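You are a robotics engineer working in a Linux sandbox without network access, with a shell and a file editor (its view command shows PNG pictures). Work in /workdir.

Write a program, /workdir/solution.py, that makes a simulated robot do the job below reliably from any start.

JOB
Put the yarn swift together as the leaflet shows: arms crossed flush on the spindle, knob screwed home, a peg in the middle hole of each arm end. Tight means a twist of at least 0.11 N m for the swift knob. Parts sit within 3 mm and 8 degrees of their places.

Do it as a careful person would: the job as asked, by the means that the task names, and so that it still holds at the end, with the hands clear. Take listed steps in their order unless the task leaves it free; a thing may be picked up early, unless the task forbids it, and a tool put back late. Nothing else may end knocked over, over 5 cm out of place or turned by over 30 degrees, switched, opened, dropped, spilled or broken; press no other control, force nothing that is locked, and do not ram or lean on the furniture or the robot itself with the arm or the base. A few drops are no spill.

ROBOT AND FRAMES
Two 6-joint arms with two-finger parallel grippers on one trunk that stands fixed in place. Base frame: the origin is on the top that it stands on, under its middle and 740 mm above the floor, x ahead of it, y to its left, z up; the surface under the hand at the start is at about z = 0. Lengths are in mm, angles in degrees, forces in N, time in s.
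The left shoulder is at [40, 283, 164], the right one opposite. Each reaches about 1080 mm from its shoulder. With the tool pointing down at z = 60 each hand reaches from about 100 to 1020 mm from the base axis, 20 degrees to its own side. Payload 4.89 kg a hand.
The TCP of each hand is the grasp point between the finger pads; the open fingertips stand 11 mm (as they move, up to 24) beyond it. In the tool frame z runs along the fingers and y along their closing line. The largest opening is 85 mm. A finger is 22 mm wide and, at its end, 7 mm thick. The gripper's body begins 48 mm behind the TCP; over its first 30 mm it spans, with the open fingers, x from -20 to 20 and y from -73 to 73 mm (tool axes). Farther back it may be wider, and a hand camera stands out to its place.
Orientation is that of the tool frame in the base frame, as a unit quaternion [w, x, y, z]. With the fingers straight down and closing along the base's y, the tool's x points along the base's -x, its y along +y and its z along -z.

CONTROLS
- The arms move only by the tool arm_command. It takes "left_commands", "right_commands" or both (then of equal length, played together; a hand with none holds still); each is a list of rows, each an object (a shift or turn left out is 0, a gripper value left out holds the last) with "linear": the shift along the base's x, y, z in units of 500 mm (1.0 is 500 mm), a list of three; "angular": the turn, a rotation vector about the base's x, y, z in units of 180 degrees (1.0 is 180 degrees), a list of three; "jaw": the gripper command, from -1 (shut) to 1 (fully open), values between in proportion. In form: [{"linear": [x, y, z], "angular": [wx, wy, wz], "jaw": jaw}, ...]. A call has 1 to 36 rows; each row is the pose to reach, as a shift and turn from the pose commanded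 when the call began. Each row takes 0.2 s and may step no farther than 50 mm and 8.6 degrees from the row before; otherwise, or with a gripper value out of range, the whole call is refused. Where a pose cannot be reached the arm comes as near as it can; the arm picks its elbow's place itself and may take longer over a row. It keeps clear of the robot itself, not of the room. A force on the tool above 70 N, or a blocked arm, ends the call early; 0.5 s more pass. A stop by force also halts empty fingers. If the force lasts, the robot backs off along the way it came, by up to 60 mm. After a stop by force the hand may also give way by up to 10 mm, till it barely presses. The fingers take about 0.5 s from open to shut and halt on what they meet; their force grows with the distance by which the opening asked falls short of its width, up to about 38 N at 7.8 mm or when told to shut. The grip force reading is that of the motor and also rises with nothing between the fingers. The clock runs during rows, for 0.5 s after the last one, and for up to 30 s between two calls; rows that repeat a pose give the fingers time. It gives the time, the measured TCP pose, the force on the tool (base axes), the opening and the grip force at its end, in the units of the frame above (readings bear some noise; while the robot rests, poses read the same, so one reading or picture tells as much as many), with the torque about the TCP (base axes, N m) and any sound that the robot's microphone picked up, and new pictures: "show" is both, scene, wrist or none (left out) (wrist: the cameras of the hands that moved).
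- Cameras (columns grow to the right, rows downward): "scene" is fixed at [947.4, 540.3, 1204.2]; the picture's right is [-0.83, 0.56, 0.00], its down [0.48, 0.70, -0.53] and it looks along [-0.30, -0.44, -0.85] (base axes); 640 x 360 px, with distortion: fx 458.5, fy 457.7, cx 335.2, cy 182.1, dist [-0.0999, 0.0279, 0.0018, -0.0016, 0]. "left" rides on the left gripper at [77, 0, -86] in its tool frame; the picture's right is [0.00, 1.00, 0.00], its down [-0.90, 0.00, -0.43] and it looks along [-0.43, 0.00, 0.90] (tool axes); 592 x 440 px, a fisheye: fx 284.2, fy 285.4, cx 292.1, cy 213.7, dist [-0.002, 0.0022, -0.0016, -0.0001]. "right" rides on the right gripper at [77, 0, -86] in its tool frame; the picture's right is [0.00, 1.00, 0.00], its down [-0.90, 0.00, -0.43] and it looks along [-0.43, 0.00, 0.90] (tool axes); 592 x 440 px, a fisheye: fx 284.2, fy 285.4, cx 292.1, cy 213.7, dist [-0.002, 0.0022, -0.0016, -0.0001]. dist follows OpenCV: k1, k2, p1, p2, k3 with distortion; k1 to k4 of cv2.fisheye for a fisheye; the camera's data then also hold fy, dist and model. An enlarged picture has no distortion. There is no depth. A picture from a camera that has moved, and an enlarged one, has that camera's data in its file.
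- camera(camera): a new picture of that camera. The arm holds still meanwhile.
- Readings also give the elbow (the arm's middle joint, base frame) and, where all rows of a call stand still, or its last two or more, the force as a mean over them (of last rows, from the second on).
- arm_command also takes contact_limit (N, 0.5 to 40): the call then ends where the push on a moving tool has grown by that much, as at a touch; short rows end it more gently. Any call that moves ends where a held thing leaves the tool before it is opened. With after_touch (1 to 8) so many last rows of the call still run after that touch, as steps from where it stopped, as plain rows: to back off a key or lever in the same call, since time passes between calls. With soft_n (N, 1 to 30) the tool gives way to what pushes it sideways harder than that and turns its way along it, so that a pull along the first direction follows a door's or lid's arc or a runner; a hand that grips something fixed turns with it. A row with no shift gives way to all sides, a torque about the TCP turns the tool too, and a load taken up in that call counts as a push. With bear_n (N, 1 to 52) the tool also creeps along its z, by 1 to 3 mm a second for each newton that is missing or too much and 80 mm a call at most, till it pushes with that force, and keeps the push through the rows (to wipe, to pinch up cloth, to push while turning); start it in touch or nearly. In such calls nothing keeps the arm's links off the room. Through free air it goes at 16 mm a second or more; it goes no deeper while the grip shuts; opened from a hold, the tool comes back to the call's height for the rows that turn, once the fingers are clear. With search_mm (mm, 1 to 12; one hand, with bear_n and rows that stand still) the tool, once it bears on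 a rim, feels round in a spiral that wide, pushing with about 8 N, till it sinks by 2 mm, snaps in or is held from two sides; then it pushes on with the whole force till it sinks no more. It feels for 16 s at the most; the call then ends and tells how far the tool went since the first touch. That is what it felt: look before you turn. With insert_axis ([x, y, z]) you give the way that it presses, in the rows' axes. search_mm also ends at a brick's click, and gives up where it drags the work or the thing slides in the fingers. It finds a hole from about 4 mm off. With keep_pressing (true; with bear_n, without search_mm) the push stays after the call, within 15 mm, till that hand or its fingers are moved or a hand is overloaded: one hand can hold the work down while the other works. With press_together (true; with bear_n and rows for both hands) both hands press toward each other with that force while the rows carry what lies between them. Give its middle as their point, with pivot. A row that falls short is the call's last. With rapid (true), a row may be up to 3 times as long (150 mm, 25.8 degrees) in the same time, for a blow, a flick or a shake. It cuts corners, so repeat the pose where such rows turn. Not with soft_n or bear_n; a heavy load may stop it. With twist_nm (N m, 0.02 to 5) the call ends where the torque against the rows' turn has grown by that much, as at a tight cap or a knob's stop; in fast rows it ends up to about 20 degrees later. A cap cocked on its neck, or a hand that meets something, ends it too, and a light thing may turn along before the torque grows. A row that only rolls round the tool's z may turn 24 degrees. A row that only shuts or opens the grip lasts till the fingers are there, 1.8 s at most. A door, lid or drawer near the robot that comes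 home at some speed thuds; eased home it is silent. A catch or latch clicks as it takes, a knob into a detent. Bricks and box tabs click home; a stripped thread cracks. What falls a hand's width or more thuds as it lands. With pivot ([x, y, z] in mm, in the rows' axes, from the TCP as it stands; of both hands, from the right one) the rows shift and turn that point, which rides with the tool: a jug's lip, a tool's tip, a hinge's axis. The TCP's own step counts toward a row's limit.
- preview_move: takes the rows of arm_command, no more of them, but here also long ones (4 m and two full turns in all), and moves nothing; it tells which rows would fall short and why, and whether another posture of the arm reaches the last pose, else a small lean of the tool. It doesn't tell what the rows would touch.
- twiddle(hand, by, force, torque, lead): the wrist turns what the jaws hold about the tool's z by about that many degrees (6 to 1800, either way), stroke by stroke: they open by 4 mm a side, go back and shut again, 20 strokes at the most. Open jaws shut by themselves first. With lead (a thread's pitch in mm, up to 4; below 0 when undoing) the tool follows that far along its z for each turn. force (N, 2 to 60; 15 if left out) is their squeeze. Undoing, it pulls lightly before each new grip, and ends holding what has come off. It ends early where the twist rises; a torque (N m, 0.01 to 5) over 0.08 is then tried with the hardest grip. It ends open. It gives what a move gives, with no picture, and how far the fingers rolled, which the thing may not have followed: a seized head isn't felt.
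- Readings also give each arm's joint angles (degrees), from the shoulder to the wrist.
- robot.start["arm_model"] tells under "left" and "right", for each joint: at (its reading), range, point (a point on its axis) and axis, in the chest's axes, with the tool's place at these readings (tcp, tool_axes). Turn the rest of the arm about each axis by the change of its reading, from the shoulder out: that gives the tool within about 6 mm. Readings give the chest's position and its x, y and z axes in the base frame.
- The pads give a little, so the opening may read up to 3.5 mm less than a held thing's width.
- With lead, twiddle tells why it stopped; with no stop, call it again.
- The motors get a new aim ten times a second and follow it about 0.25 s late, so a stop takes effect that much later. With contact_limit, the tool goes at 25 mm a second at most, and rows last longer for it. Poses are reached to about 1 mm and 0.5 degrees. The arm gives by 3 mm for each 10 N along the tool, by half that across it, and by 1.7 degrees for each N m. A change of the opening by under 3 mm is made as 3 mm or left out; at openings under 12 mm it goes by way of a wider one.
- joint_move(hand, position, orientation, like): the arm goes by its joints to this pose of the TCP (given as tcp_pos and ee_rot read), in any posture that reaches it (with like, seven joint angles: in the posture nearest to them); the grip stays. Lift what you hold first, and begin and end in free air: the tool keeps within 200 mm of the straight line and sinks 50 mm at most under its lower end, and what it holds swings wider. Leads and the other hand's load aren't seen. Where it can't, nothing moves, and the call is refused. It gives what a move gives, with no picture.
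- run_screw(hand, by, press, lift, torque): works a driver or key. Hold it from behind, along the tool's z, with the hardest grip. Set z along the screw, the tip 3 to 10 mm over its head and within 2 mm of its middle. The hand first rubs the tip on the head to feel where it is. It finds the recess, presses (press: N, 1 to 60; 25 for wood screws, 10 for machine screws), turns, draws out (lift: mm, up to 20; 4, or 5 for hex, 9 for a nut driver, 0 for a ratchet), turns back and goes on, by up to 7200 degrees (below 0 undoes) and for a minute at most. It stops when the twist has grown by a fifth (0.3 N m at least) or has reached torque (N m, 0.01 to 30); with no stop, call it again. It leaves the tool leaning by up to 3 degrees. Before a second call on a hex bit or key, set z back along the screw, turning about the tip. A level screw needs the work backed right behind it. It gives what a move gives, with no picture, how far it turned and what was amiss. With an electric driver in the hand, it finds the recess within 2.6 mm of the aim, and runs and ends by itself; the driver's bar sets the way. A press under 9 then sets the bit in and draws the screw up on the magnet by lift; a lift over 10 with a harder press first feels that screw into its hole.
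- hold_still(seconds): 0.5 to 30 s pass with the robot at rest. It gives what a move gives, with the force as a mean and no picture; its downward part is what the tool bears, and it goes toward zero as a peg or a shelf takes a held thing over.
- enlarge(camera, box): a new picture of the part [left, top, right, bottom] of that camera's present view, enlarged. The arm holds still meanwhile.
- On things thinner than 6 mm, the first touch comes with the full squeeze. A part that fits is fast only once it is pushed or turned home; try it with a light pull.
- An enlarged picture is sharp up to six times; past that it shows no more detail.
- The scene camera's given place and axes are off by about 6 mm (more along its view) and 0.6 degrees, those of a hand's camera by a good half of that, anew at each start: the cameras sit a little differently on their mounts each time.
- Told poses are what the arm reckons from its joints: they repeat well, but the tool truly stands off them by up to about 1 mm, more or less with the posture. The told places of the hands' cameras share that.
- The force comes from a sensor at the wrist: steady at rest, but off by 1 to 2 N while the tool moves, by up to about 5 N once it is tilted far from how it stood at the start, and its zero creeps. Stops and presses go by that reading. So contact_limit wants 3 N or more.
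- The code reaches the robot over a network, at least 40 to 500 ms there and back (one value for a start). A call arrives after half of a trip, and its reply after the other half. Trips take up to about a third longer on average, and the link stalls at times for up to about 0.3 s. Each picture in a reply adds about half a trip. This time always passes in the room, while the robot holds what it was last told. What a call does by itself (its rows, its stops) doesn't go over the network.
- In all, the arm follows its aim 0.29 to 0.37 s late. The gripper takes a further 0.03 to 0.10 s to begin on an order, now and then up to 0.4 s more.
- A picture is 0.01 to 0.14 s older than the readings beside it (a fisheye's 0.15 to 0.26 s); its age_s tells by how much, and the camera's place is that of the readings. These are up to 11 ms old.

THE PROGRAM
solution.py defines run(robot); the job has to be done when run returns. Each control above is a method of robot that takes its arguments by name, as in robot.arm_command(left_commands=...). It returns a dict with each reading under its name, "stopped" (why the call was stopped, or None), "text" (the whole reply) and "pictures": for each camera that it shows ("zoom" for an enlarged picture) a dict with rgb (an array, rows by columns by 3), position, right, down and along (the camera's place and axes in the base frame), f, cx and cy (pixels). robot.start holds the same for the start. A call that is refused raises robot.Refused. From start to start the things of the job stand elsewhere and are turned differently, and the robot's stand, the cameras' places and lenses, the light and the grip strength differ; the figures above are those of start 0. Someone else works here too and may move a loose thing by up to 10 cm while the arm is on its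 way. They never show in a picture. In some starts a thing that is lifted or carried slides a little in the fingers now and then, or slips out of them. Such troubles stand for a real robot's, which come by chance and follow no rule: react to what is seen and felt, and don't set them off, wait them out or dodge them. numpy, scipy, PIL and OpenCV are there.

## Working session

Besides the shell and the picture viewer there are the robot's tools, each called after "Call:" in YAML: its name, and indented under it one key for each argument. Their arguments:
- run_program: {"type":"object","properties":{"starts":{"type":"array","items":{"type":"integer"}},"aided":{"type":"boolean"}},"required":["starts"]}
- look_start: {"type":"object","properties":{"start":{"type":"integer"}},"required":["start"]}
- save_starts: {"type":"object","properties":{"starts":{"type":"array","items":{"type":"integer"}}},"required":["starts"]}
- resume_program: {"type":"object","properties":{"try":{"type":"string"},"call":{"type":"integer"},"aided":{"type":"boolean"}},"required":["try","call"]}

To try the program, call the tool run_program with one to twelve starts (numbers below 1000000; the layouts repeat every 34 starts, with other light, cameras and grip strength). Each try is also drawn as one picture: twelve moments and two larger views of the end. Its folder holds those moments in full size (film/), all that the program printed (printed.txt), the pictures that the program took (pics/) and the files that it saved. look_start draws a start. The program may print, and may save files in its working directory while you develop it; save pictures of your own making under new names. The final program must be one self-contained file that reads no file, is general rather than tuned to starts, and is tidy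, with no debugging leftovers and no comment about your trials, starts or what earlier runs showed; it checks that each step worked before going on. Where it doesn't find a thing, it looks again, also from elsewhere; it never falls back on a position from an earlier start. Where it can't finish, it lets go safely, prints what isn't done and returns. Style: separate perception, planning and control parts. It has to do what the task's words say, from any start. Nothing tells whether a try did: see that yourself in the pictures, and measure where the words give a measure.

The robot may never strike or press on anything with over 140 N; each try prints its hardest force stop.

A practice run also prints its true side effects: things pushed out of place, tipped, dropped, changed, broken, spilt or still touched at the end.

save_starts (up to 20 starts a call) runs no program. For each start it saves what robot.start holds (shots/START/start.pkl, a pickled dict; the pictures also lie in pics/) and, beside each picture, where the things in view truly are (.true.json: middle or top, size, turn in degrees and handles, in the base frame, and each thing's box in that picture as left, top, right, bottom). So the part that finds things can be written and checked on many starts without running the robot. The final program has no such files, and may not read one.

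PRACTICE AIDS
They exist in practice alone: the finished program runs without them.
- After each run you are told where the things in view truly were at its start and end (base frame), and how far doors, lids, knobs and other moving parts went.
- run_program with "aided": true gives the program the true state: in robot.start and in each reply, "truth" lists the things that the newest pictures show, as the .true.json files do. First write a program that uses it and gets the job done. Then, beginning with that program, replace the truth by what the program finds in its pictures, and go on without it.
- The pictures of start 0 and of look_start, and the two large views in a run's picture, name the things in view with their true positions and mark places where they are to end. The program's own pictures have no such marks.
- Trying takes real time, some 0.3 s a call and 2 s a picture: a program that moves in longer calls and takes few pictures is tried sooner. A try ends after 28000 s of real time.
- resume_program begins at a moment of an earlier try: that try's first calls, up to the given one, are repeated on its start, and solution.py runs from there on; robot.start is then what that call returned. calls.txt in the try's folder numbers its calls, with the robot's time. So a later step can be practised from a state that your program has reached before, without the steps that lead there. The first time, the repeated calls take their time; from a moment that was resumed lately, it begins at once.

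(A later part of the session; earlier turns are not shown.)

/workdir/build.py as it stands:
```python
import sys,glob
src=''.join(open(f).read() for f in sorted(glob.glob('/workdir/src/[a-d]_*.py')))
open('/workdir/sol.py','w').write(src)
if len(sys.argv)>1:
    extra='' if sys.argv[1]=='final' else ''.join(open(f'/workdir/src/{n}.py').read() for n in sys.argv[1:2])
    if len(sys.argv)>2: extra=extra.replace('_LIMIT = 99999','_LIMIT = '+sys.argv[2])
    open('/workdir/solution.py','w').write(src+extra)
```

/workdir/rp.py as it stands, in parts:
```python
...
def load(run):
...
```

```bash
cd /workdir && sed -n 291,560p src/d_ctl.py; cat src/hook.py; cat rp.py sm.py seg.sh
```

```text
        grasp = plan_grasp(part, self.hand_choice(), self.things(but=part))
        hold, hand = inv(part.pose) @ grasp.tool, grasp.hand
        self.employ(hand)
        self.travel(backed(grasp.tool, HOVER), grasp.width + PLAY)
        self.track(part, 10)
        tool = part.pose @ hold
        hand.move(backed(tool, HOVER - 12))
        if hand.move(backed(tool, 3), stride=5, contact_limit=7):
            raise Setback(f"the fingers met something on their way to the {part.shape.name}")
        self.track(part, 6)
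        hand.move(pose(carry(part.pose, hold[:3, 3]), tool[:3, :3]))
        hand.take(part, grasp.width)
        return grasp.direct

    def lift(self):
        hand = self.hand
        if hand.move(backed(hand.pose, 22), stride=5, contact_limit=14):
            raise Setback(f"the {hand.load.shape.name} is caught")

    def watch_load(self, view):
        """Note how the load sits in the fingers now."""
        hand, part = self.hand, self.hand.load
        axes, around = hand.pose[:3, :3], self.things()
        if not believable_in([view], part, around, (6, 1, 2, 1, 6, 1), 5, axes=axes):
            pads = carry(hand.pose, UP * 12)
            guesses = [motion(np.r_[axes @ (0, 0, slide), axes[:, 1] * pitch], pads) @ part.pose
                       for pitch, slide in product((0, -12, 12, -25, 25), (0, 8))]
            if not best_guess(part, guesses, [view], around, (12, 1, 8, 1, 15, 1), 14, axes):
                part.pose = hand.pose @ hand.grip
                raise Setback(f"the {part.shape.name} is not seen in the fingers")
        hand.grip = inv(hand.pose) @ part.pose

    def look_at_load(self):
        part = self.hand.load
        radius = {KNOB: 48, PEG: 62}.get(part.shape, 70)
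        view = self.hand.look(carry(part.pose, UP * 45 * (part.shape is PEG)), radius)
        self.watch_load(view)
        return view

    def put_down(self):
        """Set the load down on a free patch, turned so that it comes to lie better."""
        hand = self.hand
        tool = plan_rest(hand, self.chart, self.things())
        self.travel(shifted(tool, 16 * UP))
        if not hand.move(shifted(tool, 3 * UP), stride=3, contact_limit=6):
            free = hand.force
            hand.press(3.0, 2.5, free)
        hand.let_go()
        hand.move(backed(hand.pose, 45), stride=6)

    def align(self, seat, twist):
        """Bring the load to just above its seat, by views that show both."""
        hand, part = self.hand, self.hand.load
        for _ in range(5):
            view = self.look_at_load()
            if not self.refit_swift([view], [seat.base] if part.shape is PEG else None, 8):
                raise Setback("the swift is no longer where it was")
            aim = shifted(seat.pose @ spin(twist), UP * (seat.entry + 4.5))
            error = difference(aim, part.pose)
            if norm(error[:2]) < 0.7 and abs(error[2]) < 2.5 and norm(error[3:]) < 0.7:
                return
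            if norm(error[:2]) > 4:
                hand.move(shifted(aim @ inv(hand.grip), UP * max(0, -error[2])))
            hand.move(aim @ inv(hand.grip), stride=8)

    def drive(self, seat, force):
        """Press the load into its seat, feeling round where it catches; true if it went all the way."""
        hand = self.hand
        for search in (None, 2.0, 3.0):
            hand.bear(force, 0 if search else seat.miss(hand.load)[1] + 6 * (hand.load.shape is PEG), search)
            if seat.miss(hand.load)[1] < 1.6:
                return True
        return False

    def insert(self, force):
        """Carry the load to a free seat and press it in."""
        hand, shape = self.hand, self.hand.load.shape
        for attempt in range(3):
            self.look_at_load()
            seat = plan_mount(hand, free_seats(shape, self.stand, self.placed), self.things())
            self.travel(shifted(seat.pose, UP * (seat.entry + (28 if shape is DARK_ARM else 18))) @ inv(hand.grip))
            if self.refit_swift([hand.look()], window=14):
                break
            self.survey(hand, LOOKOUTS[attempt % 2])
        for twist in (0, 0, 1, -1):
            self.align(seat, twist)
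            free = hand.force
            if self.drive(seat, force):
                return seat, free
            if hand.move(shifted(hand.pose, UP * (seat.entry + 5 - seat.miss(hand.load)[1])), stride=4, contact_limit=25):
                break
        raise Setback(f"the {shape.name} does not go in")

    def regrip_knob(self, knob, angle, opening):
        """Let go of the knob on the spindle, turn the wrist back and take hold again."""
        hand = self.hand
        hand.let_go()
        hand.turn_about(knob.position, angle, 7.5)
        self.track(knob, 4)
        hand.move(tool_at(knob.middle, hand.pose[:3, 1], -UP, 5.5, KNOB.width))
        free = hand.force, hand.twist
        hand.take(knob, KNOB.width, opening)
        return free

    def screw_home(self, free):
        """Run the knob down with a light grip, which slips before the thread is harmed; then tighten it."""
        hand, knob = self.hand, self.hand.load
        light, slack = KNOB.width - 2.5, hand.twist
        hand.set_jaws(light)
        for _ in range(11):
            hand.press(1.5, 2.5, free)
            room = hand.linkage.roll_room(hand.joints)[0] - 7
            if hand.turn_about(knob.position, -room, 7.5, THREAD_PITCH, twist_nm=RUN_DOWN_TORQUE):
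                break
            if hand.twist - slack > RUN_DOWN_TORQUE:
                break
            free, slack = self.regrip_knob(knob, hand.linkage.roll_room(hand.joints)[1] - 7, light)
        else:
            raise Setback("the knob does not run down the thread")
        free, slack = self.regrip_knob(knob, shortfall(hand.linkage.roll_room(hand.joints)[0], 100), 0.0)
        if knob.position[2] > KNOB_HOME + 2:
            hand.turn_about(knob.position, hand.linkage.roll_room(hand.joints)[1] - 7, 5.0, THREAD_PITCH)
            raise Setback("the knob binds before it is home")
        hand.press(3.0, 7.0, free)
        readings, steady = [0.0, 0.0], [0.0]
        while readings[-1] < STOP_TORQUE and steady[-1] < TIGHT_TORQUE and len(steady) < 45:
            hand.turn_about(knob.position, -1.6, 2.0)
            readings.append(hand.twist - slack)
            steady.append(np.median(readings[-3:]))
            if len(steady) > 10 and steady[-10] > LEAST_TORQUE:
                break
        hand.ease_off(free)
        if readings[-1] < STOP_TORQUE and max(steady) < LEAST_TORQUE:
            raise Setback("the knob is not tight")

    def seat_under(self, part):
        """The seat that a part has already entered, if any."""
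        for _, seat in free_seats(part.shape, self.stand, self.placed):
            aside, above, tilt = seat.miss(part)
            if aside < 4.5 and above < max(seat.entry - 2, 1.5) and tilt < 28:
                angle = heading(inv(seat.pose) @ part.pose)
                if part.shape not in ARMS:
                    return seat._replace(offset=seat.offset @ spin(angle))
                if abs(angle) < (8 if part.shape is PALE_ARM else 90):
                    return seat
        return None

    def accept(self, part, seat, views):
        """Check in the views that a part sits home; if so it counts as placed from now on."""
        if not self.refit_swift(views, [seat.base] if part.shape is PEG else None):
            return False
        home = shifted(seat.pose, UP * (KNOB_HOME - KNOB_START) * (part.shape is KNOB))
        seated = believable_in(views, part, self.things(but=part), (0.2, 0.2, 4, 2, 2, 5), 5, prior=home)
        gap = difference(part.pose, home)
        if not seated or norm(gap[:2]) > 1.5 or abs(gap[2]) > 1.4 or angle_between(part.axis, UP) > (4 if part.shape is PEG else 2):
            return False
        part.pose = motion(gap * [1, 1, 0, 0, 0, 1], home[:3, 3]) @ home
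        self.loose = [body for body in self.loose if body is not part]
        self.placed.append(part)
        return True

    def mount(self, shape, attempt):
        """One try at the next part; true if it ends up in its place."""
        part, views = self.find(shape, attempt)
        seat = self.seat_under(part)
        if seat and shape is not KNOB and self.accept(part, seat, views):
            return True
        direct = self.pick(part)
        hand, force = self.hand, {KNOB: 4.0, PEG: min(10.0 + attempt, 15.0)}.get(shape, 7.0)
        if seat:
            free = hand.force
            if shape is not KNOB:
                hand.move(shifted(seat.pose, UP * seat.miss(part)[1]) @ inv(hand.grip), stride=2)
                self.drive(seat, force)
        else:
            self.lift()
            if not direct:
                self.look_at_load()
                self.put_down()
                return False
            seat, free = self.insert(force)
        if shape is KNOB:
            self.screw_home(free)
        hand.ease_off(free)
        hand.let_go()
        hand.move(backed(hand.pose, 25 if shape is PEG else 45), stride=10)
        view = hand.look(carry(part.pose, UP * 45 * (shape is PEG)), {KNOB: 50, PEG: 62}.get(shape, 120))
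        if not self.accept(part, seat, [view]):
            raise Setback(f"the {shape.name} does not sit home")
        return True

    def free_hand(self, put_down):
        """Get rid of the load without a fall, in the given way, and draw the hand back."""
        hand = self.hand
        if hand.load and not self.seat_under(hand.load):
            put_down()
        if hand.load or hand.opening < 12:
            hand.let_go()
        if hand.pose[2, 3] < 170:
            hand.move(backed(hand.pose, 45), stride=8)

    def lower_load(self):
        hand = self.hand
        hand.move(shifted(hand.pose, -UP * hand.load.cloud[:, 2].min()), stride=5, contact_limit=5)

    def straighten_leaflet(self):
        """The shoulders pass close by the leaflet; push it back if they have shifted it much."""
        for _ in range(2):
            if not self.leaflet or leaflet_drift(self.leaflet, self.leaflet_home)[0] < LEAFLET_PLAY:
                return
            hand, first, last = plan_push(self.leaflet, self.leaflet_home, self.hand_choice(), self.things(but=self.leaflet))
            self.employ(hand)
            hand.set_jaws(0)
            self.travel(backed(first, HOVER))
            if not hand.move(first, stride=5, contact_limit=6):
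                hand.move(last, stride=4, contact_limit=15)
                hand.move(first, stride=8)
            hand.move(backed(hand.pose, HOVER), opening=45)
            self.survey(hand, LOOKOUTS[0])

    def review(self):
        """Look the table over. A peg that is not seen in its hole has to be seen to again."""
        self.survey(self.hand, LOOKOUTS[0])
        self.placed = [part for part in self.placed if part.shape is not PEG
                       or believable_in(self.chart.views, Body(PEG, part.pose), self.things(but=part), (3, 3, 1, 2, 2, 1), 4)]
        self.straighten_leaflet()

    # ---- the job -------------------------------------------------------------------

    def attempt(self, step, *arguments):
        """Run a step and give its result; after a setback, get the hand free and give None."""
        remedies = [partial(self.free_hand, way) for way in (self.put_down, self.put_down, self.lower_load)]
        for action in [partial(step, *arguments)] + remedies:
            try:
                return action()
            except (Setback, self.robot.Refused) as trouble:
                print(f"Setback: {trouble}")
        return None

    def assemble(self):
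        """Mount the missing parts in their order, till all are in place or one will not go."""
        for _ in range(2 * len(ORDER)):
            if len(self.placed) == len(ORDER):
                return
            shape = ORDER[len(self.placed)]
            if not any(self.attempt(self.mount, shape, attempt) for attempt in range(TRIES)):
                return
            if shape is KNOB or len(self.placed) == len(ORDER):
                self.attempt(self.review)

    def perform(self):
        if all(self.attempt(self.calibrate, hand) for hand in self.hands):
            self.assemble()
        self.attempt(self.travel, self.hand.post(PARK))


def run(robot):
    job = Job(robot)
    job.perform()
    missing = [shape.name for shape in ORDER[len(job.placed):]]
    print("Not done: " + ", ".join(missing) if missing else "The swift is put together.")


# ---- development hook ----
import pickle as _pk, time as _tm, traceback as _tb
_LIMIT = 99999
np.set_printoptions(suppress=True)
_NOTE = set(); _LOG = []; _TR = []; _run = run; _T0 = _tm.time()
def _ps(T): return f'{T[:3,3].round(2)} h{heading(T):.1f} t{swing(UP,T[:3,2])[:2].round(1)}'
class _Rec:
    def __init__(s, r):
        s.r = r; s.start = r.start; s.Refused = r.Refused; _LOG.append(('start', {}, s.pack(r.start)))
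    def pack(s, rep):
        rep = dict(rep)
        if rep.get('pictures'):
            rep['pictures'] = {k: dict(p, rgb=None) for k, p in rep['pictures'].items()}
        return rep
    def __getattr__(s, name):
        def call(**k):
            if len(_LOG) > _LIMIT: raise KeyboardInterrupt
            try: rep = getattr(s.r, name)(**k)
            except s.Refused as e:
                _LOG.append((name, k, str(e))); _TR.append(f'#{len(_LOG)-1} REFUSED {e}'); raise
            _LOG.append((name, k, dict(s.pack(rep), real=_tm.time()-_T0)))
            if rep.get('text') and any(w in rep['text'] for w in ('crack', 'leant')): _NOTE.add(rep['text'][max(rep['text'].find('crack'), rep['text'].find('leant'))-25:][:60].replace('\n',' '))
            if name == 'arm_command':
                h = 'left' if 'left_commands' in k else 'right'
                ex = [l.replace('the commanded pose is now the measured one','').replace('since the first touch','')[:200] for l in rep['text'].split('\n') if not l.startswith(('left_', 'right_', 'chest', 'clock')) and 'joints allow' not in l and 'so far' not in l and 'as much as was asked' not in l]
                _TR.append(f"#{len(_LOG)-1} t{rep['clock']} {h[0]} n{len(k[h+'_commands'])} {rep[h+'_tcp_pos']} j6={rep[h+'_joint angles'][6]} F{rep.get(h+'_mean force',rep[h+'_contact_force'])} T{rep[h+'_ft_torque']} w{rep[h+'_width']} g{rep[h+'_grip_force']} {ex if ex else ''}")
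            else:
                _TR.append(f'#{len(_LOG)-1} {name}')
            return rep
        return call
def _trace(owner, name, show=lambda a, r: ''):
    f = owner[name] if isinstance(owner, dict) else getattr(owner, name)
    def g(*a, **k):
        if not isinstance(owner, dict): _TR.append(f'> {name} ' + ' '.join(getattr(getattr(x, 'shape', x), 'name', '') for x in a[1:] if isinstance(x, (Body, Shape))))
        try: r = f(*a, **k)
        except Setback as e:
            _TR.append(f'! {name}: {e}'); raise
        t = show(a, r)
        if t: _TR.append(f'  {name}: {t}')
        return r
    if isinstance(owner, dict): owner[name] = g
    else: setattr(owner, name, g)
_G = globals(); _quiet = [0]
_trace(_G, 'fit', lambda a, m: '' if _quiet[0] else f'{a[0][0].shape.name}x{len(a[0])} {_ps(a[0][0].pose)} o{m.outline:.2f} e{m.edges:.2f} n{m.count}')
_bg = best_guess
def best_guess(body, guesses, views, around, *a):
    _quiet[0] += 1
    try: r = _bg(body, guesses, views, around, *a)
    finally: _quiet[0] -= 1
    m = agreement([body], views, around); _TR.append(f'  best: {body.shape.name} {_ps(body.pose)} o{m.outline:.2f} e{m.edges:.2f} n{m.count}'); return r
_trace(_G, 'mount_correction', lambda a, r: f'{None if r[0] is None else difference(r[0],np.eye(4)).round(2)} spread {r[1]:.2f}')
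_trace(_G, 'plan_grasp', lambda a, r: f'{r.hand.side} {r.tool[:3,3].round(1)} {[np.round(x) for x in lean_and_turn(r.tool)]} direct {r.direct}')
_trace(_G, 'plan_rest', lambda a, r: f'{r[:3,3].round(1)} {[np.round(x) for x in lean_and_turn(r)]}')
_trace(Job, 'survey', lambda a, r: '; '.join(f'{b.shape.name} {b.position.round().astype(int)}' for b in a[0].things()))
_trace(Job, 'watch_load', lambda a, r: _ps(pose(rotation=TOOL_DOWN) @ a[0].hand.grip))
_trace(Job, 'drive', lambda a, r: f'{r} miss {np.round(a[1].miss(a[0].hand.load),2)}')
_trace(_G, 'leaflet_drift', lambda a, r: f'{np.round(r,1)}')
_trace(_G, 'plan_push', lambda a, r: f'{r[0].side} {r[1][:3,3].round()} {r[2][:3,3].round()} {[np.round(x) for x in lean_and_turn(r[1])]}')
_trace(Job, 'accept', lambda a, r: f'{r}')
for _n in ('mount', 'pick', 'lift', 'put_down', 'align', 'screw_home', 'regrip_knob', 'free_hand', 'insert', 'straighten_leaflet', 'review'): _trace(Job, _n)
def run(robot):
    try: _run(_Rec(robot) if not hasattr(type(robot), 'replay') else robot)
    except KeyboardInterrupt: print('limit')
    except Exception:
        if hasattr(type(robot), 'replay'): raise
        print(_tb.format_exc()[-900:])
    finally:
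        if not hasattr(type(robot), 'replay'):
            open('trace.txt', 'w').write('\n'.join(_TR)); _pk.dump(_LOG, open('rec.pkl', 'wb'))
            print(f'real {_tm.time()-_T0:.0f}s cpu {_tm.process_time():.0f}s calls {len(_LOG)}', sorted(_NOTE)[-2:] or '')
"""offline replay of a recorded run: job = upto(run, N) gives the Job just after call N"""
import glob, pickle, os
from dv import *
def load(run):
    L=pickle.load(open(f'runs/{run}/rec.pkl','rb'))
    files=sorted(glob.glob(f'runs/{run}/pics/*.png'))
    k=0; files=[f for f in files if not os.path.basename(f).startswith('000')]
    for i,(n,kw,r) in enumerate(L):
        if isinstance(r,dict) and r.get('pictures'):
            for c,p in r['pictures'].items():
                if i==0:
                    g=glob.glob(f'runs/{run}/pics/000_{c}.png'); p['file']=g[0] if g else None
                else: p['file']=files[k]; k+=1; assert c in p['file'],(c,p['file'])
    return L
def pic(L,i,c=None):
    P=L[i][2]['pictures']; p=P[c] if c else next(iter(P.values()))
    if p['rgb'] is None and p['file']: p['rgb']=cv2.imread(p['file'])[...,::-1].copy()
    return p
class Stop(BaseException): pass
class Replay:
    replay=True
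    class Refused(Exception): pass
    def __init__(s,L,N):
        s.L,s.N,s.i=L,N,0; s.start=L[0][2]
        for c,p in s.start['pictures'].items():
            pic(L,0,c)
            if p['rgb'] is None: p['rgb']=np.zeros((440,592,3),'u1')
    def __getattr__(s,name):
        def call(**k):
            s.i+=1
            if s.i>s.N or s.i>=len(s.L): raise Stop
            n,kw,r=s.L[s.i]
            if n!=name: print('diverged at',s.i,n,name); raise Stop
            if isinstance(r,str): raise s.Refused(r)
            if r.get('pictures'): pic(s.L,s.i)
            return r
        return call
def upto(run,N):
    L=load(run); job=Job(Replay(L,N)); job.L=L
    try: job.perform()
    except Stop: pass
    return job
def state(L,i):
    while 'left_tcp_pos' not in L[i][2]: i-=1
    return L[i][2]
def mounts(run):
    out=[]
    for l in open(f'runs/{run}/trace.txt'):
        if 'mount_correction' in l and 'None' not in l:
            v=np.array(l[l.index('[')+1:l.index(']')].split(),float); out.append(pose(v[:3],turn(v[3:])))
    return dict(zip(('left','right'),out))
def view(run,L,i):
    h=L[i][1]['camera']; st=state(L,i); p=pic(L,i)
    return View(p,camera_pose(p)@mounts(run).get(h,np.eye(4)),[Body(gripper_shape(st[h+'_width']),tool(st,h))])
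def show(L,idx,cols=3,size=420): mont([(str(i),pic(L,i)['rgb']) for i in idx],cols,size)
def tr(L,i,key=''):
    return [(t['name'].replace('swift ',''),t['centre'],t['yaw'],t['tilt']) for t in L[i][2].get('truth',[]) if key in t['name']]
import sys,glob,re
for d in sorted(glob.glob(f'runs/{sys.argv[1]}*')):
    out=[];n=0;last=None
    for l in open(d+'/trace.txt'):
        l=l.rstrip()
        m=re.match(r'#(\d+)',l)
        if m: n=m[1]
        if l.startswith('> mount'): out.append(f'[{n}]{l[8:12]}')
        elif l.startswith('!'):
            t=l.split(': ',1)[1][:60]
            if t!=last: out.append(f'!{n} {t};')
            last=t
        elif l.startswith('> put_down'): out.append(f'put{n}')
        elif 'leaflet_drift' in l: out.append('drift'+l.split(':')[1])
        elif 'plan_push' in l: out.append(f'push{n}')
        elif 'went' in l: out.append('S' if 'sank' in l else 's')
        if m: last=None
    print(d[5:],' '.join(out))
#!/bin/bash
# seg.sh run from to : trace between calls
awk -v a=$2 -v b=$3 '/^#/{n=substr($1,2)+0} n>=a&&n<=b' runs/$1/trace.txt | grep -v -E '^#[0-9]+ (camera|enlarge)|^> watch_load' | sed 's/np.float64//g; s/array//g; s/  */ /g' | cut -c1-${4:-170}
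```

```bash
cd /workdir && for d in runs/019*; do echo $d $(ls $d) $(ls $d/pics 2>/dev/null | wc -l); done; python3 sm.py 019; nproc; free -g; df -h /workdir | tail -1; cat dv.py mont.py
```

```text
runs/019_start0 calls.txt film.png printed.txt rec.pkl solution.py trace.txt 0
runs/019_start13 calls.txt film.png printed.txt rec.pkl solution.py trace.txt 0
runs/019_start18 calls.txt film.png printed.txt rec.pkl solution.py trace.txt 0
runs/019_start22 calls.txt film.png printed.txt rec.pkl solution.py trace.txt 0
runs/019_start29 calls.txt film.png printed.txt rec.pkl solution.py trace.txt 0
runs/019_start33 calls.txt film.png printed.txt rec.pkl solution.py trace.txt 0
runs/019_start7 calls.txt film.png printed.txt rec.pkl solution.py trace.txt 0
runs/019_start9 calls.txt film.png printed.txt rec.pkl solution.py trace.txt 0
019_start0 [28]pale [57]dark S [85]knob drift [-4.  0.] [206]peg [235]peg [266]peg [295]peg drift [-4.  0.]
019_start13 [28]pale [57]dark !75 the dark arm slipped out of the fingers; [77]dark put94 [102]dark put119 [127]dark !144 no dark arm was found; [144]dark !162 no dark arm was found; [162]dark !180 no dark arm was found; [180]dark !198 no dark arm was found; [198]dark !216 no dark arm was found; [216]dark !234 no dark arm was found;
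019_start18 [28]pale S [56]dark S [84]knob drift [3.9 0. ] [212]peg [242]peg [273]peg [303]peg drift [3.9 0. ]
019_start22 [28]pale !44 the pale arm slipped out of the fingers; [46]pale S [75]dark S [103]knob put122 [130]knob drift [-0.5  0. ] [258]peg [291]peg [322]peg [355]peg drift [-0.5  0. ]
019_start29 [28]pale S S S s [75]dark S [104]knob drift [8.2 4. ] [233]peg [264]peg [293]peg [322]peg drift [8.2 4. ]
019_start33 [28]pale S [56]dark put73 [81]dark S [109]knob !146 the knob binds before it is home; [148]knob drift [7.9 0. ] [262]peg [295]peg [328]peg !350 the peg slipped out of the fingers; [352]peg !360 there is no room to take the peg; [361]peg !373 there is no room to take the peg; [373]peg !381 there is no room to take the peg; [381]peg !389 there is no room to take the peg; [389]peg !398 there is no room to take the peg; [398]peg !407 there is no room to take the peg; [407]peg !416 there is no room to take the peg; [416]peg !429 there is no room to take the peg;
019_start7 [28]pale S [58]dark S [86]knob put104 [112]knob put129 [137]knob drift [19.9  4. ] [265]peg [294]peg [327]peg [358]peg drift [19.9  4. ]
019_start9 [28]pale [60]dark !81 the swift is no longer where it was; put81 [91]dark !111 the swift is no longer where it was; put111 [120]dark !140 the swift is no longer where it was; put140 [149]dark !169 the swift is no longer where it was; put169 [179]dark !199 the swift is no longer where it was; put199 [207]dark !227 the swift is no longer where it was; put227 [236]dark !256 the swift is no longer where it was; put256 [265]dark !285 the swift is no longer where it was; put285 [294]dark !314 the swift is no longer where it was; put314
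2
               total        used        free      shared  buff/cache   available
Mem:               3           0           3           0           0           3
Swap:              0           0           0
/dev/vda        252G  1.8G   80G   3% /
import os; os.system('python3 /workdir/build.py')
import pickle, time, json, sys, numpy as np, cv2
import sol as S
from sol import *
from mont import mont
np.set_printoptions(precision=2,suppress=True,linewidth=170)
def log(r): return {l[0]:l for l in pickle.load(open(f'runs/{r}/log.pkl','rb'))}
def tool(st,h):
    q=st[h+'_ee_rot']; return pose(st[h+'_tcp_pos'],Rotation.from_quat([*q[1:],q[0]]).as_matrix())
def mkview(l,mount=np.eye(4)):
    _,h,st,p=l
    return View(p,camera_pose(p)@mount,[Body(gripper_shape(st[h+'_width']),tool(st,h))])
def overlay(view,bodies,around=()):
    im=view.picture['rgb'].copy(); k=1 if not view.fisheye else 2
    if k>1: im=cv2.resize(im,None,fx=k,fy=k)
    s=sight(bodies,view,around)
    if len(s.points):
        f=edge_offsets(view,s,.4)[1]
        for u,o,g in zip(s.pixels,s.outline,f):
            u=(u+.5)*k-.5
            cv2.circle(im,(int(u[0]*16),int(u[1]*16)),22,((0,255,0) if o else (0,255,255)) if g else (255,0,255),-1,cv2.LINE_AA,4)
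    return im
def ps(b):
    T=b.pose if hasattr(b,'pose') else b
    return f'{T[:3,3].round(2)} h{heading(T):.1f} tilt{swing(UP,T[:3,2])[:2].round(1)}'
def ms(m): return f'(o{m.outline:.2f} e{m.edges:.2f} n{m.count})'
import pickle,sys,numpy as np,cv2
def mont(ims,cols=3,size=500,fn='tmp/a.png'):
    o=[]
    for name,im in ims:
        s=size/max(im.shape[:2]); im=cv2.resize(im,None,fx=s,fy=s,interpolation=cv2.INTER_AREA); c=np.zeros((size,size,3),'u1'); c[:im.shape[0],:im.shape[1]]=im[:size,:size]
        cv2.putText(c,name,(4,14),0,.5,(255,255,0),1,cv2.LINE_AA); o.append(c)
    while len(o)%cols: o.append(o[0]*0)
    cv2.imwrite(fn,np.vstack([np.hstack(o[i:i+cols]) for i in range(0,len(o),cols)])[...,::-1])
if __name__=='__main__':
    L={l[0]:l for l in pickle.load(open(sys.argv[1]+'/log.pkl','rb'))}
    mont([(n,L[n][3]['rgb']) for n in sys.argv[2:]])
```

```bash
cd /workdir && ./seg.sh 019_start13 72 128 230 | head -150
```

```text
#72 t165.1 r n3 [540.5, -409.2, 46.0] j6=-4.9 F[-0.2, -0.21, 0.2] T[-0.01, -0.08, 0.0] w28.1 g32.5 
> lift 
#73 t167.6 r n7 [540.1, -408.3, 68.4] j6=-4.8 F[0.07, -0.24, -1.18] T[0.01, -0.03, 0.0] w28.1 g32.9 
> insert 
 fit: dark armx1 [ 509.55 -403.59 50.18] h-9.8 t[-0.9 0.6] o0.96 e0.89 n170
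 watch_load: [-30.94 0.12 -18.17] h-0.5 t[0.3 0.6]
#75 t171.5 r n20 [526.3, -235.0, 98.1] j6=-19.6 F[-0.1, -0.5, -0.3] T[0.06, -0.05, -0.01] w0.0 g23.5 ['stopped in row 11 (right hand): the held thing left the tool; ']
! insert: the dark arm slipped out of the fingers
! mount: the dark arm slipped out of the fingers
> free_hand 
#76 t173.4 r n3 [526.2, -234.9, 98.0] j6=-19.7 F[-0.1, -0.56, -0.21] T[0.09, -0.04, -0.01] w10.8 g0.1 
#77 t176.1 r n8 [526.0, -234.7, 143.1] j6=-19.7 F[-0.05, -0.27, -0.33] T[0.02, 0.0, -0.01] w10.8 g0.0 
> mount dark arm
> survey 
#78 t179.2 r n10 [559.9, -239.2, 359.4] j6=5.1 F[-0.47, -0.21, -0.14] T[0.06, -0.02, -0.02] w10.8 g0.0 
#80 t182.8 r n9 [420.3, -130.6, 330.3] j6=22.3 F[-0.39, 0.14, -0.29] T[0.0, 0.01, 0.0] w10.8 g0.1 
 fit: standx2 [497.89 -95.31 0.03] h60.1 t[-0. 0.] o0.95 e0.98 n1429
 fit: standx2 [497.84 -95.47 0.01] h150.5 t[0. 0.] o0.38 e0.40 n1577
 fit: standx2 [497.9 -95.23 0.03] h-119.9 t[-0. 0.] o0.95 e0.98 n1434
 fit: standx2 [497.81 -95.47 0.02] h-29.6 t[0. 0.] o0.38 e0.40 n1576
 fit: dark armx1 [ 510.08 -344.13 26.85] h10.7 t[-0. 0.] o0.89 e0.59 n1027
 survey: stand [498 -95 0]; pale arm [498 -95 41]; dark arm [ 510 -344 27]; knob [612 331 14]; peg [519 228 6]; board [508 260 0]; board [ 514 -368 0]; leaflet [276 40 0]
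#82 t189.1 r n10 [535.1, -289.2, 205.6] j6=-0.6 F[-0.04, -0.58, -0.09] T[0.05, -0.05, -0.01] w10.8 g0.1 
#84 t192.3 r n7 [534.3, -399.3, 204.7] j6=-13.6 F[-0.29, -0.7, -0.27] T[0.02, -0.01, 0.0] w10.8 g0.0 
 fit: dark armx1 [ 511.26 -343.13 26.71] h10.8 t[ 0.1 -0.3] o0.94 e0.57 n753
 best: dark arm [ 511.41 -343.13 26.85] h10.8 t[-171.3 52.9] o0.98 e0.91 n582
> pick dark arm
 plan_grasp: right [ 541.8 -337.5 45.6] [([ 1., -0., 0.]), (11.0)] direct False
#86 t200.9 r n7 [542.5, -337.8, 105.4] j6=-17.6 F[0.11, -0.09, -0.75] T[0.07, -0.04, -0.01] w43.9 g0.0 
 fit: dark armx1 [ 511.76 -342.95 26.96] h10.8 t[-149.2 99.3] o0.93 e0.83 n256
#88 t203.4 r n3 [540.9, -338.2, 94.5] j6=-17.8 F[-0.1, -0.44, -0.37] T[0.04, -0.05, 0.0] w43.9 g0.0 
#89 t207.0 r n12 [543.1, -337.3, 48.3] j6=-17.1 F[0.08, -0.55, -0.04] T[0.07, 0.0, 0.01] w43.9 g0.1 
 fit: dark armx1 [ 511.42 -343.18 27.07] h10.9 t[-146.1 103.8] o0.95 e0.80 n243
#91 t209.5 r n3 [541.7, -337.6, 46.3] j6=-17.2 F[0.16, -0.63, 0.04] T[0.08, 0.05, 0.02] w43.9 g0.1 
#92 t211.4 r n3 [541.6, -337.5, 46.3] j6=-17.2 F[-0.05, -0.58, 0.4] T[0.1, -0.17, 0.01] w28.1 g33.2 
> lift 
#93 t213.9 r n7 [541.5, -337.3, 67.6] j6=-17.2 F[-0.33, -0.34, -1.37] T[0.05, -0.08, -0.01] w28.1 g33.1 
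 fit: dark armx1 [ 510.91 -343.1 48.76] h10.6 t[-103.3 -146.7] o0.96 e0.83 n198
 watch_load: [-31.3 -0.21 -18.56] h-0.1 t[ 24.4 -177.4]
> put_down 
 plan_rest: [ 452.2 -536.5 35.2] [([-63., -0., 0.]), (-0.0)]
#95 t219.9 r n16 [451.5, -536.5, 51.5] j6=-11.4 F[-0.77, -3.34, -1.13] T[0.14, -0.07, 0.08] w28.1 g33.2 
#96 t222.4 r n7 [452.2, -537.2, 38.3] j6=-11.6 F[-1.06, -3.17, -1.14] T[0.15, -0.1, 0.13] w28.1 g32.7 
#97 t224.2 r n3 [452.1, -537.3, 37.2] j6=-11.6 F[-0.86, -3.08, -1.1] T[0.15, -0.06, 0.09] w28.1 g32.7 
#98 t225.9 r n3 [452.4, -537.3, 35.9] j6=-11.6 F[-0.99, -3.45, -0.94] T[0.22, -0.07, 0.11] w28.1 g32.6 
#99 t227.6 r n3 [452.4, -537.3, 35.9] j6=-11.6 F[-0.99, -3.46, -0.89] T[0.19, -0.07, 0.1] w28.1 g32.9 
#100 t229.3 r n3 [452.4, -537.3, 34.7] j6=-11.6 F[-1.02, -3.61, -1.07] T[0.18, -0.08, 0.11] w28.1 g32.6 
#101 t231.3 r n3 [452.4, -537.5, 35.1] j6=-11.7 F[-0.97, -3.35, -0.18] T[0.14, -0.04, 0.09] w39.2 g0.0 
#102 t234.4 r n10 [451.9, -496.7, 56.4] j6=1.3 F[-1.0, -3.54, -0.5] T[0.14, -0.07, 0.13] w39.2 g0.1 
> mount dark arm
> survey 
#103 t238.5 r n15 [465.0, -234.9, 399.6] j6=7.1 F[-0.56, -0.23, 0.33] T[0.1, -0.04, -0.02] w39.2 g0.1 
#105 t242.1 r n9 [465.3, -50.1, 399.3] j6=28.3 F[-0.11, -0.13, -0.01] T[0.13, -0.03, 0.01] w39.2 g0.1 
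 fit: standx2 [497.97 -95.84 0.05] h60.1 t[-0. -0.] o0.97 e0.97 n1616
 fit: standx2 [497.8 -96.05 0.01] h150.0 t[-0. -0.] o0.46 e0.50 n1651
 fit: standx2 [497.96 -95.78 0.05] h-120.0 t[-0. -0.] o0.96 e0.97 n1616
 fit: standx2 [497.83 -96.09 0.01] h-30.0 t[-0. 0.] o0.46 e0.50 n1648
 fit: dark armx1 [ 420.38 -568.8 8.02] h-0.9 t[0. 0.3] o0.86 e0.63 n1088
 survey: stand [498 -96 0]; pale arm [498 -96 41]; dark arm [ 420 -569 8]; knob [611 329 15]; peg [500 301 10]; peg [428 286 10]; peg [518 228 5]; peg [444 212 5]; board [509 261 0]; board [ 515 -358 0]; leaflet [276 36 0]
#107 t249.8 r n17 [445.7, -513.4, 205.2] j6=-33.5 F[-0.02, -1.01, -0.38] T[0.04, 0.01, 0.0] w39.2 g0.1 
#109 t252.9 r n7 [445.1, -624.4, 205.5] j6=-45.7 F[-0.27, -1.06, -0.47] T[0.08, -0.01, 0.0] w39.2 g0.0 
 fit: dark armx1 [ 421.52 -566.72 9.25] h-0.3 t[-0. -0.3] o0.83 e0.55 n750
 best: dark arm [ 421.27 -566.72 9.42] h-0.3 t[-140.4 111.7] o0.90 e0.92 n564
> pick dark arm
 plan_grasp: right [ 452.2 -567. 28.2] [([ 0., -0., 0.]), (-0.0)] direct False
#111 t263.8 r n8 [451.8, -567.4, 88.2] j6=-39.0 F[0.32, -0.56, -0.54] T[0.08, -0.02, 0.03] w44.3 g0.0 
 fit: dark armx1 [ 421.67 -566.73 9.51] h-0.3 t[-103.1 147. ] o0.93 e0.83 n256
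#113 t266.4 r n3 [451.6, -567.5, 76.0] j6=-39.1 F[-0.17, -0.53, -0.19] T[0.07, -0.06, 0.01] w44.3 g0.1 
#114 t269.7 r n11 [452.9, -566.6, 31.2] j6=-39.4 F[0.06, -0.31, -0.1] T[0.01, 0.03, 0.02] w44.3 g0.1 
 fit: dark armx1 [ 421.44 -566.72 9.4 ] h-0.4 t[-133.3 120.8] o0.95 e0.76 n244
#116 t272.2 r n3 [453.0, -567.0, 28.0] j6=-38.9 F[0.01, -0.62, -0.06] T[0.09, 0.01, 0.01] w44.3 g0.0 
#117 t274.2 r n3 [453.0, -567.0, 28.2] j6=-38.9 F[-0.27, -0.27, 0.78] T[0.04, -0.23, 0.06] w28.1 g33.2 
> lift 
#118 t276.7 r n7 [452.1, -567.4, 49.8] j6=-39.1 F[-0.24, -0.43, -1.4] T[0.05, -0.06, 0.0] w28.1 g32.9 
 fit: dark armx1 [ 420.86 -567.26 31.08] h-0.5 t[-115.3 -138. ] o0.94 e0.72 n198
 watch_load: [-31.42 -0.22 -18.41] h-0.0 t[ 53.6 -171. ]
> put_down 
 plan_rest: [ 452.2 -550.8 35.2] [([-63., -0., 0.]), (-0.0)]
#120 t282.4 r n14 [452.5, -550.2, 51.7] j6=-15.3 F[-0.73, -3.49, -0.68] T[0.16, -0.07, 0.1] w28.1 g32.7 
#121 t284.9 r n7 [451.9, -551.2, 38.0] j6=-15.6 F[-0.91, -3.0, -0.84] T[0.17, -0.08, 0.1] w28.1 g32.7 
#122 t286.6 r n3 [451.9, -551.2, 36.8] j6=-15.6 F[-0.92, -3.08, -0.86] T[0.19, -0.08, 0.11] w28.1 g33.4 
#123 t288.3 r n3 [451.9, -551.2, 36.8] j6=-15.6 F[-0.99, -3.12, -0.87] T[0.17, -0.09, 0.13] w28.1 g32.3 
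#124 t290.1 r n3 [451.7, -551.2, 35.5] j6=-15.6 F[-1.03, -3.23, -1.02] T[0.19, -0.11, 0.15] w28.1 g32.6 
#125 t291.8 r n3 [451.9, -551.2, 34.4] j6=-15.6 F[-1.09, -3.12, -0.95] T[0.17, -0.1, 0.14] w28.1 g33.2 
#126 t293.7 r n3 [451.9, -551.0, 35.2] j6=-15.6 F[-1.07, -3.14, -0.3] T[0.12, -0.07, 0.13] w39.2 g0.0 
#127 t296.9 r n10 [452.2, -511.2, 55.7] j6=-2.8 F[-1.14, -3.48, -0.51] T[0.12, -0.04, 0.08] w39.2 g0.0 
> mount dark arm
> survey 
#128 t301.0 r n15 [560.1, -240.1, 359.7] j6=5.4 F[-0.72, 0.09, -0.03] T[0.08, -0.08, -0.01] w39.2 g0.0 
```

```bash
cd /workdir && cat > tmp/q.py <<'E'
import pickle
L=pickle.load(open('runs/019_start9/rec.pkl','rb'))
last={}
for i,(n,k,r) in enumerate(L[:95]):
    if isinstance(r,dict):
        for t in r.get('truth',[]):
            v=(t['centre'],t['yaw'],t['tilt'])
            if 'peg' in t['name'] and 'board' not in t['name']: continue
            if last.get(t['name'])!=v: print(i,t['name'],v, t.get('size') if t['name'] not in last else ''); last[t['name']]=v
E
python3 tmp/q.py | cut -c1-150 | head -70; ./seg.sh 019_start9 40 82 200 | grep -v '^>' | cut -c1-190 | head -90
```

```text
0 swift stand ([521.0, -69.0, 31.0], 9.0, 0) [220.0, 220.0, 62.0]
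0 pale arm ([454.0, -389.0, 27.0], 176.0, 0) [360.0, 28.0, 18.0]
0 dark arm ([447.0, -477.0, 27.0], -177.0, 0) [360.0, 28.0, 18.0]
0 swift knob ([524.0, 165.0, 30.0], -73.0, 0) [33.0, 33.0, 23.0]
0 swift leaflet ([173.0, -110.0, 133.0], 90.0, 0) [420.0, 193.0, 265.0]
0 swift peg board ([447.0, 198.0, 9.0], 104.0, 0) [160.0, 240.0, 18.0]
0 swift arm board ([452.0, -424.0, 9.0], 86.0, 0) [150.0, 330.0, 18.0]
39 swift leaflet ([197.0, -109.0, 133.0], 94.0, 0) 
41 swift leaflet ([198.0, -109.0, 133.0], 95.0, 0) 
42 swift leaflet ([200.0, -110.0, 133.0], 95.0, 0) 
44 swift leaflet ([201.0, -110.0, 133.0], 95.0, 0) 
46 pale arm ([454.0, -389.0, 49.0], 176.0, 0) 
48 pale arm ([513.0, -170.0, 79.0], -38.0, 1) 
49 pale arm ([520.0, -70.0, 88.0], 9.0, 1) 
52 pale arm ([521.0, -69.0, 75.0], 9.0, 0) 
54 pale arm ([522.0, -69.0, 41.0], 9.0, 0) 
55 pale arm ([522.0, -68.0, 41.0], 9.0, 0) 
56 pale arm ([521.0, -69.0, 41.0], 9.0, 0) 
70 swift leaflet ([213.0, -114.0, 133.0], 98.0, 0) 
72 swift leaflet ([213.0, -115.0, 133.0], 98.0, 0) 
73 swift leaflet ([215.0, -115.0, 133.0], 99.0, 0) 
75 swift leaflet ([216.0, -115.0, 133.0], 99.0, 0) 
76 dark arm ([447.0, -478.0, 27.0], -177.0, 0) 
77 dark arm ([446.0, -477.0, 50.0], -177.0, 0) 
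79 pale arm ([522.0, -68.0, 41.0], 1.0, 0) 
79 dark arm ([520.0, -70.0, 89.0], 99.0, 1) 
79 swift leaflet ([207.0, 30.0, 133.0], 113.0, 0) 
82 dark arm ([491.0, -220.0, 25.0], 150.0, 0) 
82 swift leaflet ([184.0, 27.0, 133.0], 107.0, 0) 
83 dark arm ([491.0, -220.0, 12.0], 150.0, 1) 
83 swift leaflet ([180.0, 28.0, 133.0], 106.0, 0) 
84 dark arm ([491.0, -220.0, 11.0], 150.0, 1) 
85 dark arm ([491.0, -220.0, 10.0], 150.0, 0) 
87 dark arm ([491.0, -220.0, 9.0], 150.0, 0) 
 fit: pale armx1 [ 453.32 -388.75 27.81] h-3.9 t[0.1 0.1] o0.96 e0.77 n256
#41 t100.5 r n3 [484.4, -390.7, 94.2] j6=-10.9 F[0.13, -0.33, 0.39] T[0.05, -0.04, 0.01] w43.7 g0.0 
#42 t103.5 r n11 [484.5, -390.5, 48.8] j6=-10.6 F[0.23, -0.17, 0.2] T[0.02, 0.01, 0.04] w43.7 g0.0 
 fit: pale armx1 [ 453.22 -388.76 27.84] h-3.9 t[0.1 0.2] o0.97 e0.85 n243
#44 t105.5 r n3 [484.1, -391.1, 46.4] j6=-10.6 F[0.26, 0.02, 0.7] T[-0.03, 0.01, 0.02] w44.1 g0.1 
#45 t107.2 r n3 [484.1, -391.0, 46.4] j6=-10.7 F[0.12, 0.11, 0.95] T[-0.02, -0.14, 0.04] w28.1 g40.7 
#46 t109.4 r n7 [483.8, -391.0, 68.6] j6=-10.6 F[0.03, -0.32, -1.43] T[0.05, -0.03, 0.0] w28.1 g40.6 
 fit: pale armx1 [ 453.16 -389.12 49.91] h-3.9 t[0.1 0.8] o0.92 e0.81 n198
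 watch_load: [-30.66 -0.11 -18.74] h-0.1 t[0.2 0.7]
#48 t115.4 r n23 [489.3, -152.0, 98.7] j6=-125.1 F[0.4, -0.5, -1.2] T[0.09, 0.07, 0.01] w28.1 g41.1 
#49 t118.3 r n10 [490.3, -75.1, 107.6] j6=-164.2 F[0.13, -0.33, -0.83] T[0.09, 0.03, 0.01] w28.1 g41.2 
 fit: standx1 [521.37 -68.88 0.04] h8.3 t[-0. 0.] o0.95 e0.79 n159
 fit: pale armx1 [520.52 -70.18 88.53] h-171.4 t[-0.2 0.1] o0.82 e0.87 n198
 watch_load: [-30.85 -0.27 -18.71] h-0.2 t[0.2 0.6]
 fit: standx1 [521.28 -69.19 0.06] h8.4 t[-0. 0.] o0.94 e0.94 n140
#52 t121.0 r n4 [491.6, -73.7, 94.7] j6=-164.2 F[-0.1, -0.18, -0.73] T[0.05, -0.04, 0.0] w28.1 g41.0 
 fit: pale armx1 [521.57 -69.17 75.84] h-171.5 t[ 0.1 -0.4] o0.81 e0.82 n197
 watch_load: [-30.46 0.15 -18.63] h-0.2 t[0.2 0.8]
 fit: standx1 [521.18 -69.46 -0.03] h8.4 t[-0. 0.] o0.92 e0.93 n130
#54 t126.5 r n20 [491.7, -73.6, 60.5] j6=-164.1 F[-0.26, -0.34, 1.36] T[-0.04, -0.02, -0.01] w28.1 g40.4 
 drive: True miss [0.68 0.79 0.64]
#55 t127.9 r n3 [491.9, -73.5, 60.5] j6=-164.1 F[-0.91, -0.58, 5.26] T[-0.07, -0.02, -0.01] w28.1 g40.7 
#56 t129.4 r n3 [491.3, -74.1, 60.6] j6=-164.2 F[0.18, 0.23, 0.91] T[0.02, -0.04, 0.01] w28.1 g41.0 
#57 t130.9 r n3 [491.4, -74.1, 60.6] j6=-164.2 F[-0.35, -0.17, 0.55] T[-0.01, -0.01, 0.01] w28.1 g40.6 
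#58 t132.6 r n3 [491.4, -74.1, 60.5] j6=-164.2 F[0.12, -0.04, 0.3] T[0.02, 0.01, 0.02] w39.1 g0.0 
#59 t134.8 r n7 [491.6, -74.4, 105.5] j6=-164.2 F[0.25, -0.26, -0.01] T[0.06, 0.03, 0.0] w39.1 g0.0 
 fit: standx1 [521.19 -69.38 0.06] h8.4 t[-0. 0.] o0.96 e0.98 n237
 fit: pale armx1 [521.23 -69.43 41.31] h-171.5 t[0.5 0.1] o0.91 e0.92 n346
 accept: True
#61 t140.9 r n23 [470.6, -54.9, 336.8] j6=-13.0 F[0.2, -0.4, 0.2] T[0.07, 0.0, 0.0] w39.1 g0.1 
#62 t143.5 r n9 [465.0, -49.6, 400.0] j6=28.2 F[0.23, -0.35, -0.1] T[0.06, 0.04, 0.01] w39.1 g0.1 
#64 t146.5 r n9 [464.8, -235.5, 399.5] j6=7.0 F[0.38, -0.36, -0.01] T[-0.05, 0.08, 0.02] w39.1 g0.0 
 fit: standx2 [520.47 -70.65 0.02] h8.4 t[0. 0.] o0.96 e0.97 n1579
 fit: standx2 [519.31 -70.57 0.01] h98.1 t[ 0. -0.] o0.41 e0.52 n1557
 fit: standx2 [520.51 -70.71 0.02] h-171.6 t[0. 0.] o0.96 e0.96 n1579
 fit: standx2 [519.31 -70.54 0. ] h-81.9 t[ 0. -0.] o0.41 e0.52 n1558
 fit: dark armx1 [ 443.81 -479.46 26.06] h2.6 t[ 0. -0.1] o0.90 e0.98 n1185
 survey: stand [520 -71 0]; pale arm [521 -71 41]; dark arm [ 444 -479 26]; knob [526 166 16]; peg [366 220 6]; peg [440 238 7]; peg [458 159 6]; peg [385 142 6]; board [449 192 0]; board [ 
#66 t152.1 r n9 [469.3, -199.5, 205.8] j6=11.6 F[0.58, 0.03, 0.02] T[0.02, 0.05, 0.03] w39.1 g0.1 
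#68 t154.7 r n7 [468.5, -309.4, 204.5] j6=-3.2 F[0.1, -0.15, 0.46] T[-0.07, -0.02, 0.02] w39.1 g0.0 
 fit: dark armx1 [ 444.92 -478.15 27.06] h2.4 t[-0. 0.2] o0.90 e0.97 n998
 best: dark arm [ 444.91 -478.16 27.08] h2.5 t[-0.6 0.1] o0.90 e0.97 n1002
 plan_grasp: right [ 475.9 -476.6 45.5] [([-1., 0., 0.]), (2.0)] direct True
#70 t159.3 r n9 [475.9, -476.2, 106.0] j6=-28.2 F[0.25, -0.24, 0.11] T[-0.1, 0.01, 0.0] w44.1 g0.1 
 fit: dark armx1 [ 445.92 -477.46 27.28] h2.5 t[-0.6 0.2] o0.96 e0.88 n213
#72 t161.2 r n3 [477.0, -475.5, 93.5] j6=-28.5 F[0.2, -0.08, 0.31] T[0.02, -0.02, 0.03] w44.1 g0.2 
#73 t164.3 r n11 [477.5, -475.6, 48.9] j6=-28.2 F[0.14, -0.23, 0.51] T[0.03, 0.04, 0.02] w44.1 g0.0 
 fit: dark armx1 [ 445.84 -477.48 27.49] h2.5 t[-0.7 0.1] o0.97 e0.86 n211
#75 t166.2 r n3 [477.0, -476.3, 45.3] j6=-28.5 F[0.29, -0.22, 0.38] T[0.01, 0.03, 0.02] w44.1 g0.0 
#76 t167.9 r n3 [477.0, -476.2, 45.3] j6=-28.5 F[0.3, -0.13, 0.92] T[0.07, 0.0, 0.04] w28.1 g41.0 
#77 t170.2 r n7 [476.3, -476.0, 67.8] j6=-28.5 F[0.09, -0.68, -0.91] T[0.1, -0.03, 0.02] w28.1 g40.8 
 fit: dark armx1 [ 445.3 -477.47 50.23] h2.5 t[-0.8 0.8] o0.96 e0.86 n174
 watch_load: [-30.96 0.13 -17.7 ] h-0.2 t[-0.2 0.6]
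#79 t176.1 r n22 [524.9, -100.4, 107.3] j6=102.3 F[0.3, -0.08, -0.81] T[0.03, 0.01, 0.01] w28.1 g41.1 
 fit: standx2 [521.05 -70.49 0.04] h1.2 t[0. 0.] o0.56 e0.67 n455
 fit: dark armx1 [520.06 -70.37 89.5 ] h-81.2 t[-0.2 -0.3] o0.88 e0.95 n173
 watch_load: [-30.63 -0.34 -17.43] h0.1 t[-0.2 0.4]
 fit: standx2 [520.77 -68.97 0.15] h0.4 t[ 0. -0.] o0.45 e0.80 n120
! align: the swift is no longer where it was
! insert: the swift is no longer where it was
! mount: the swift is no longer where it was
 plan_rest: [ 516.7 -235.3 26.7] [([-0., -0., 0.]), (-30.0)]
#82 t182.4 r n15 [517.2, -235.4, 43.2] j6=36.4 F[1.5, 0.06, 0.35] T[0.08, 0.21, -0.12] w28.1 g41.2 
```

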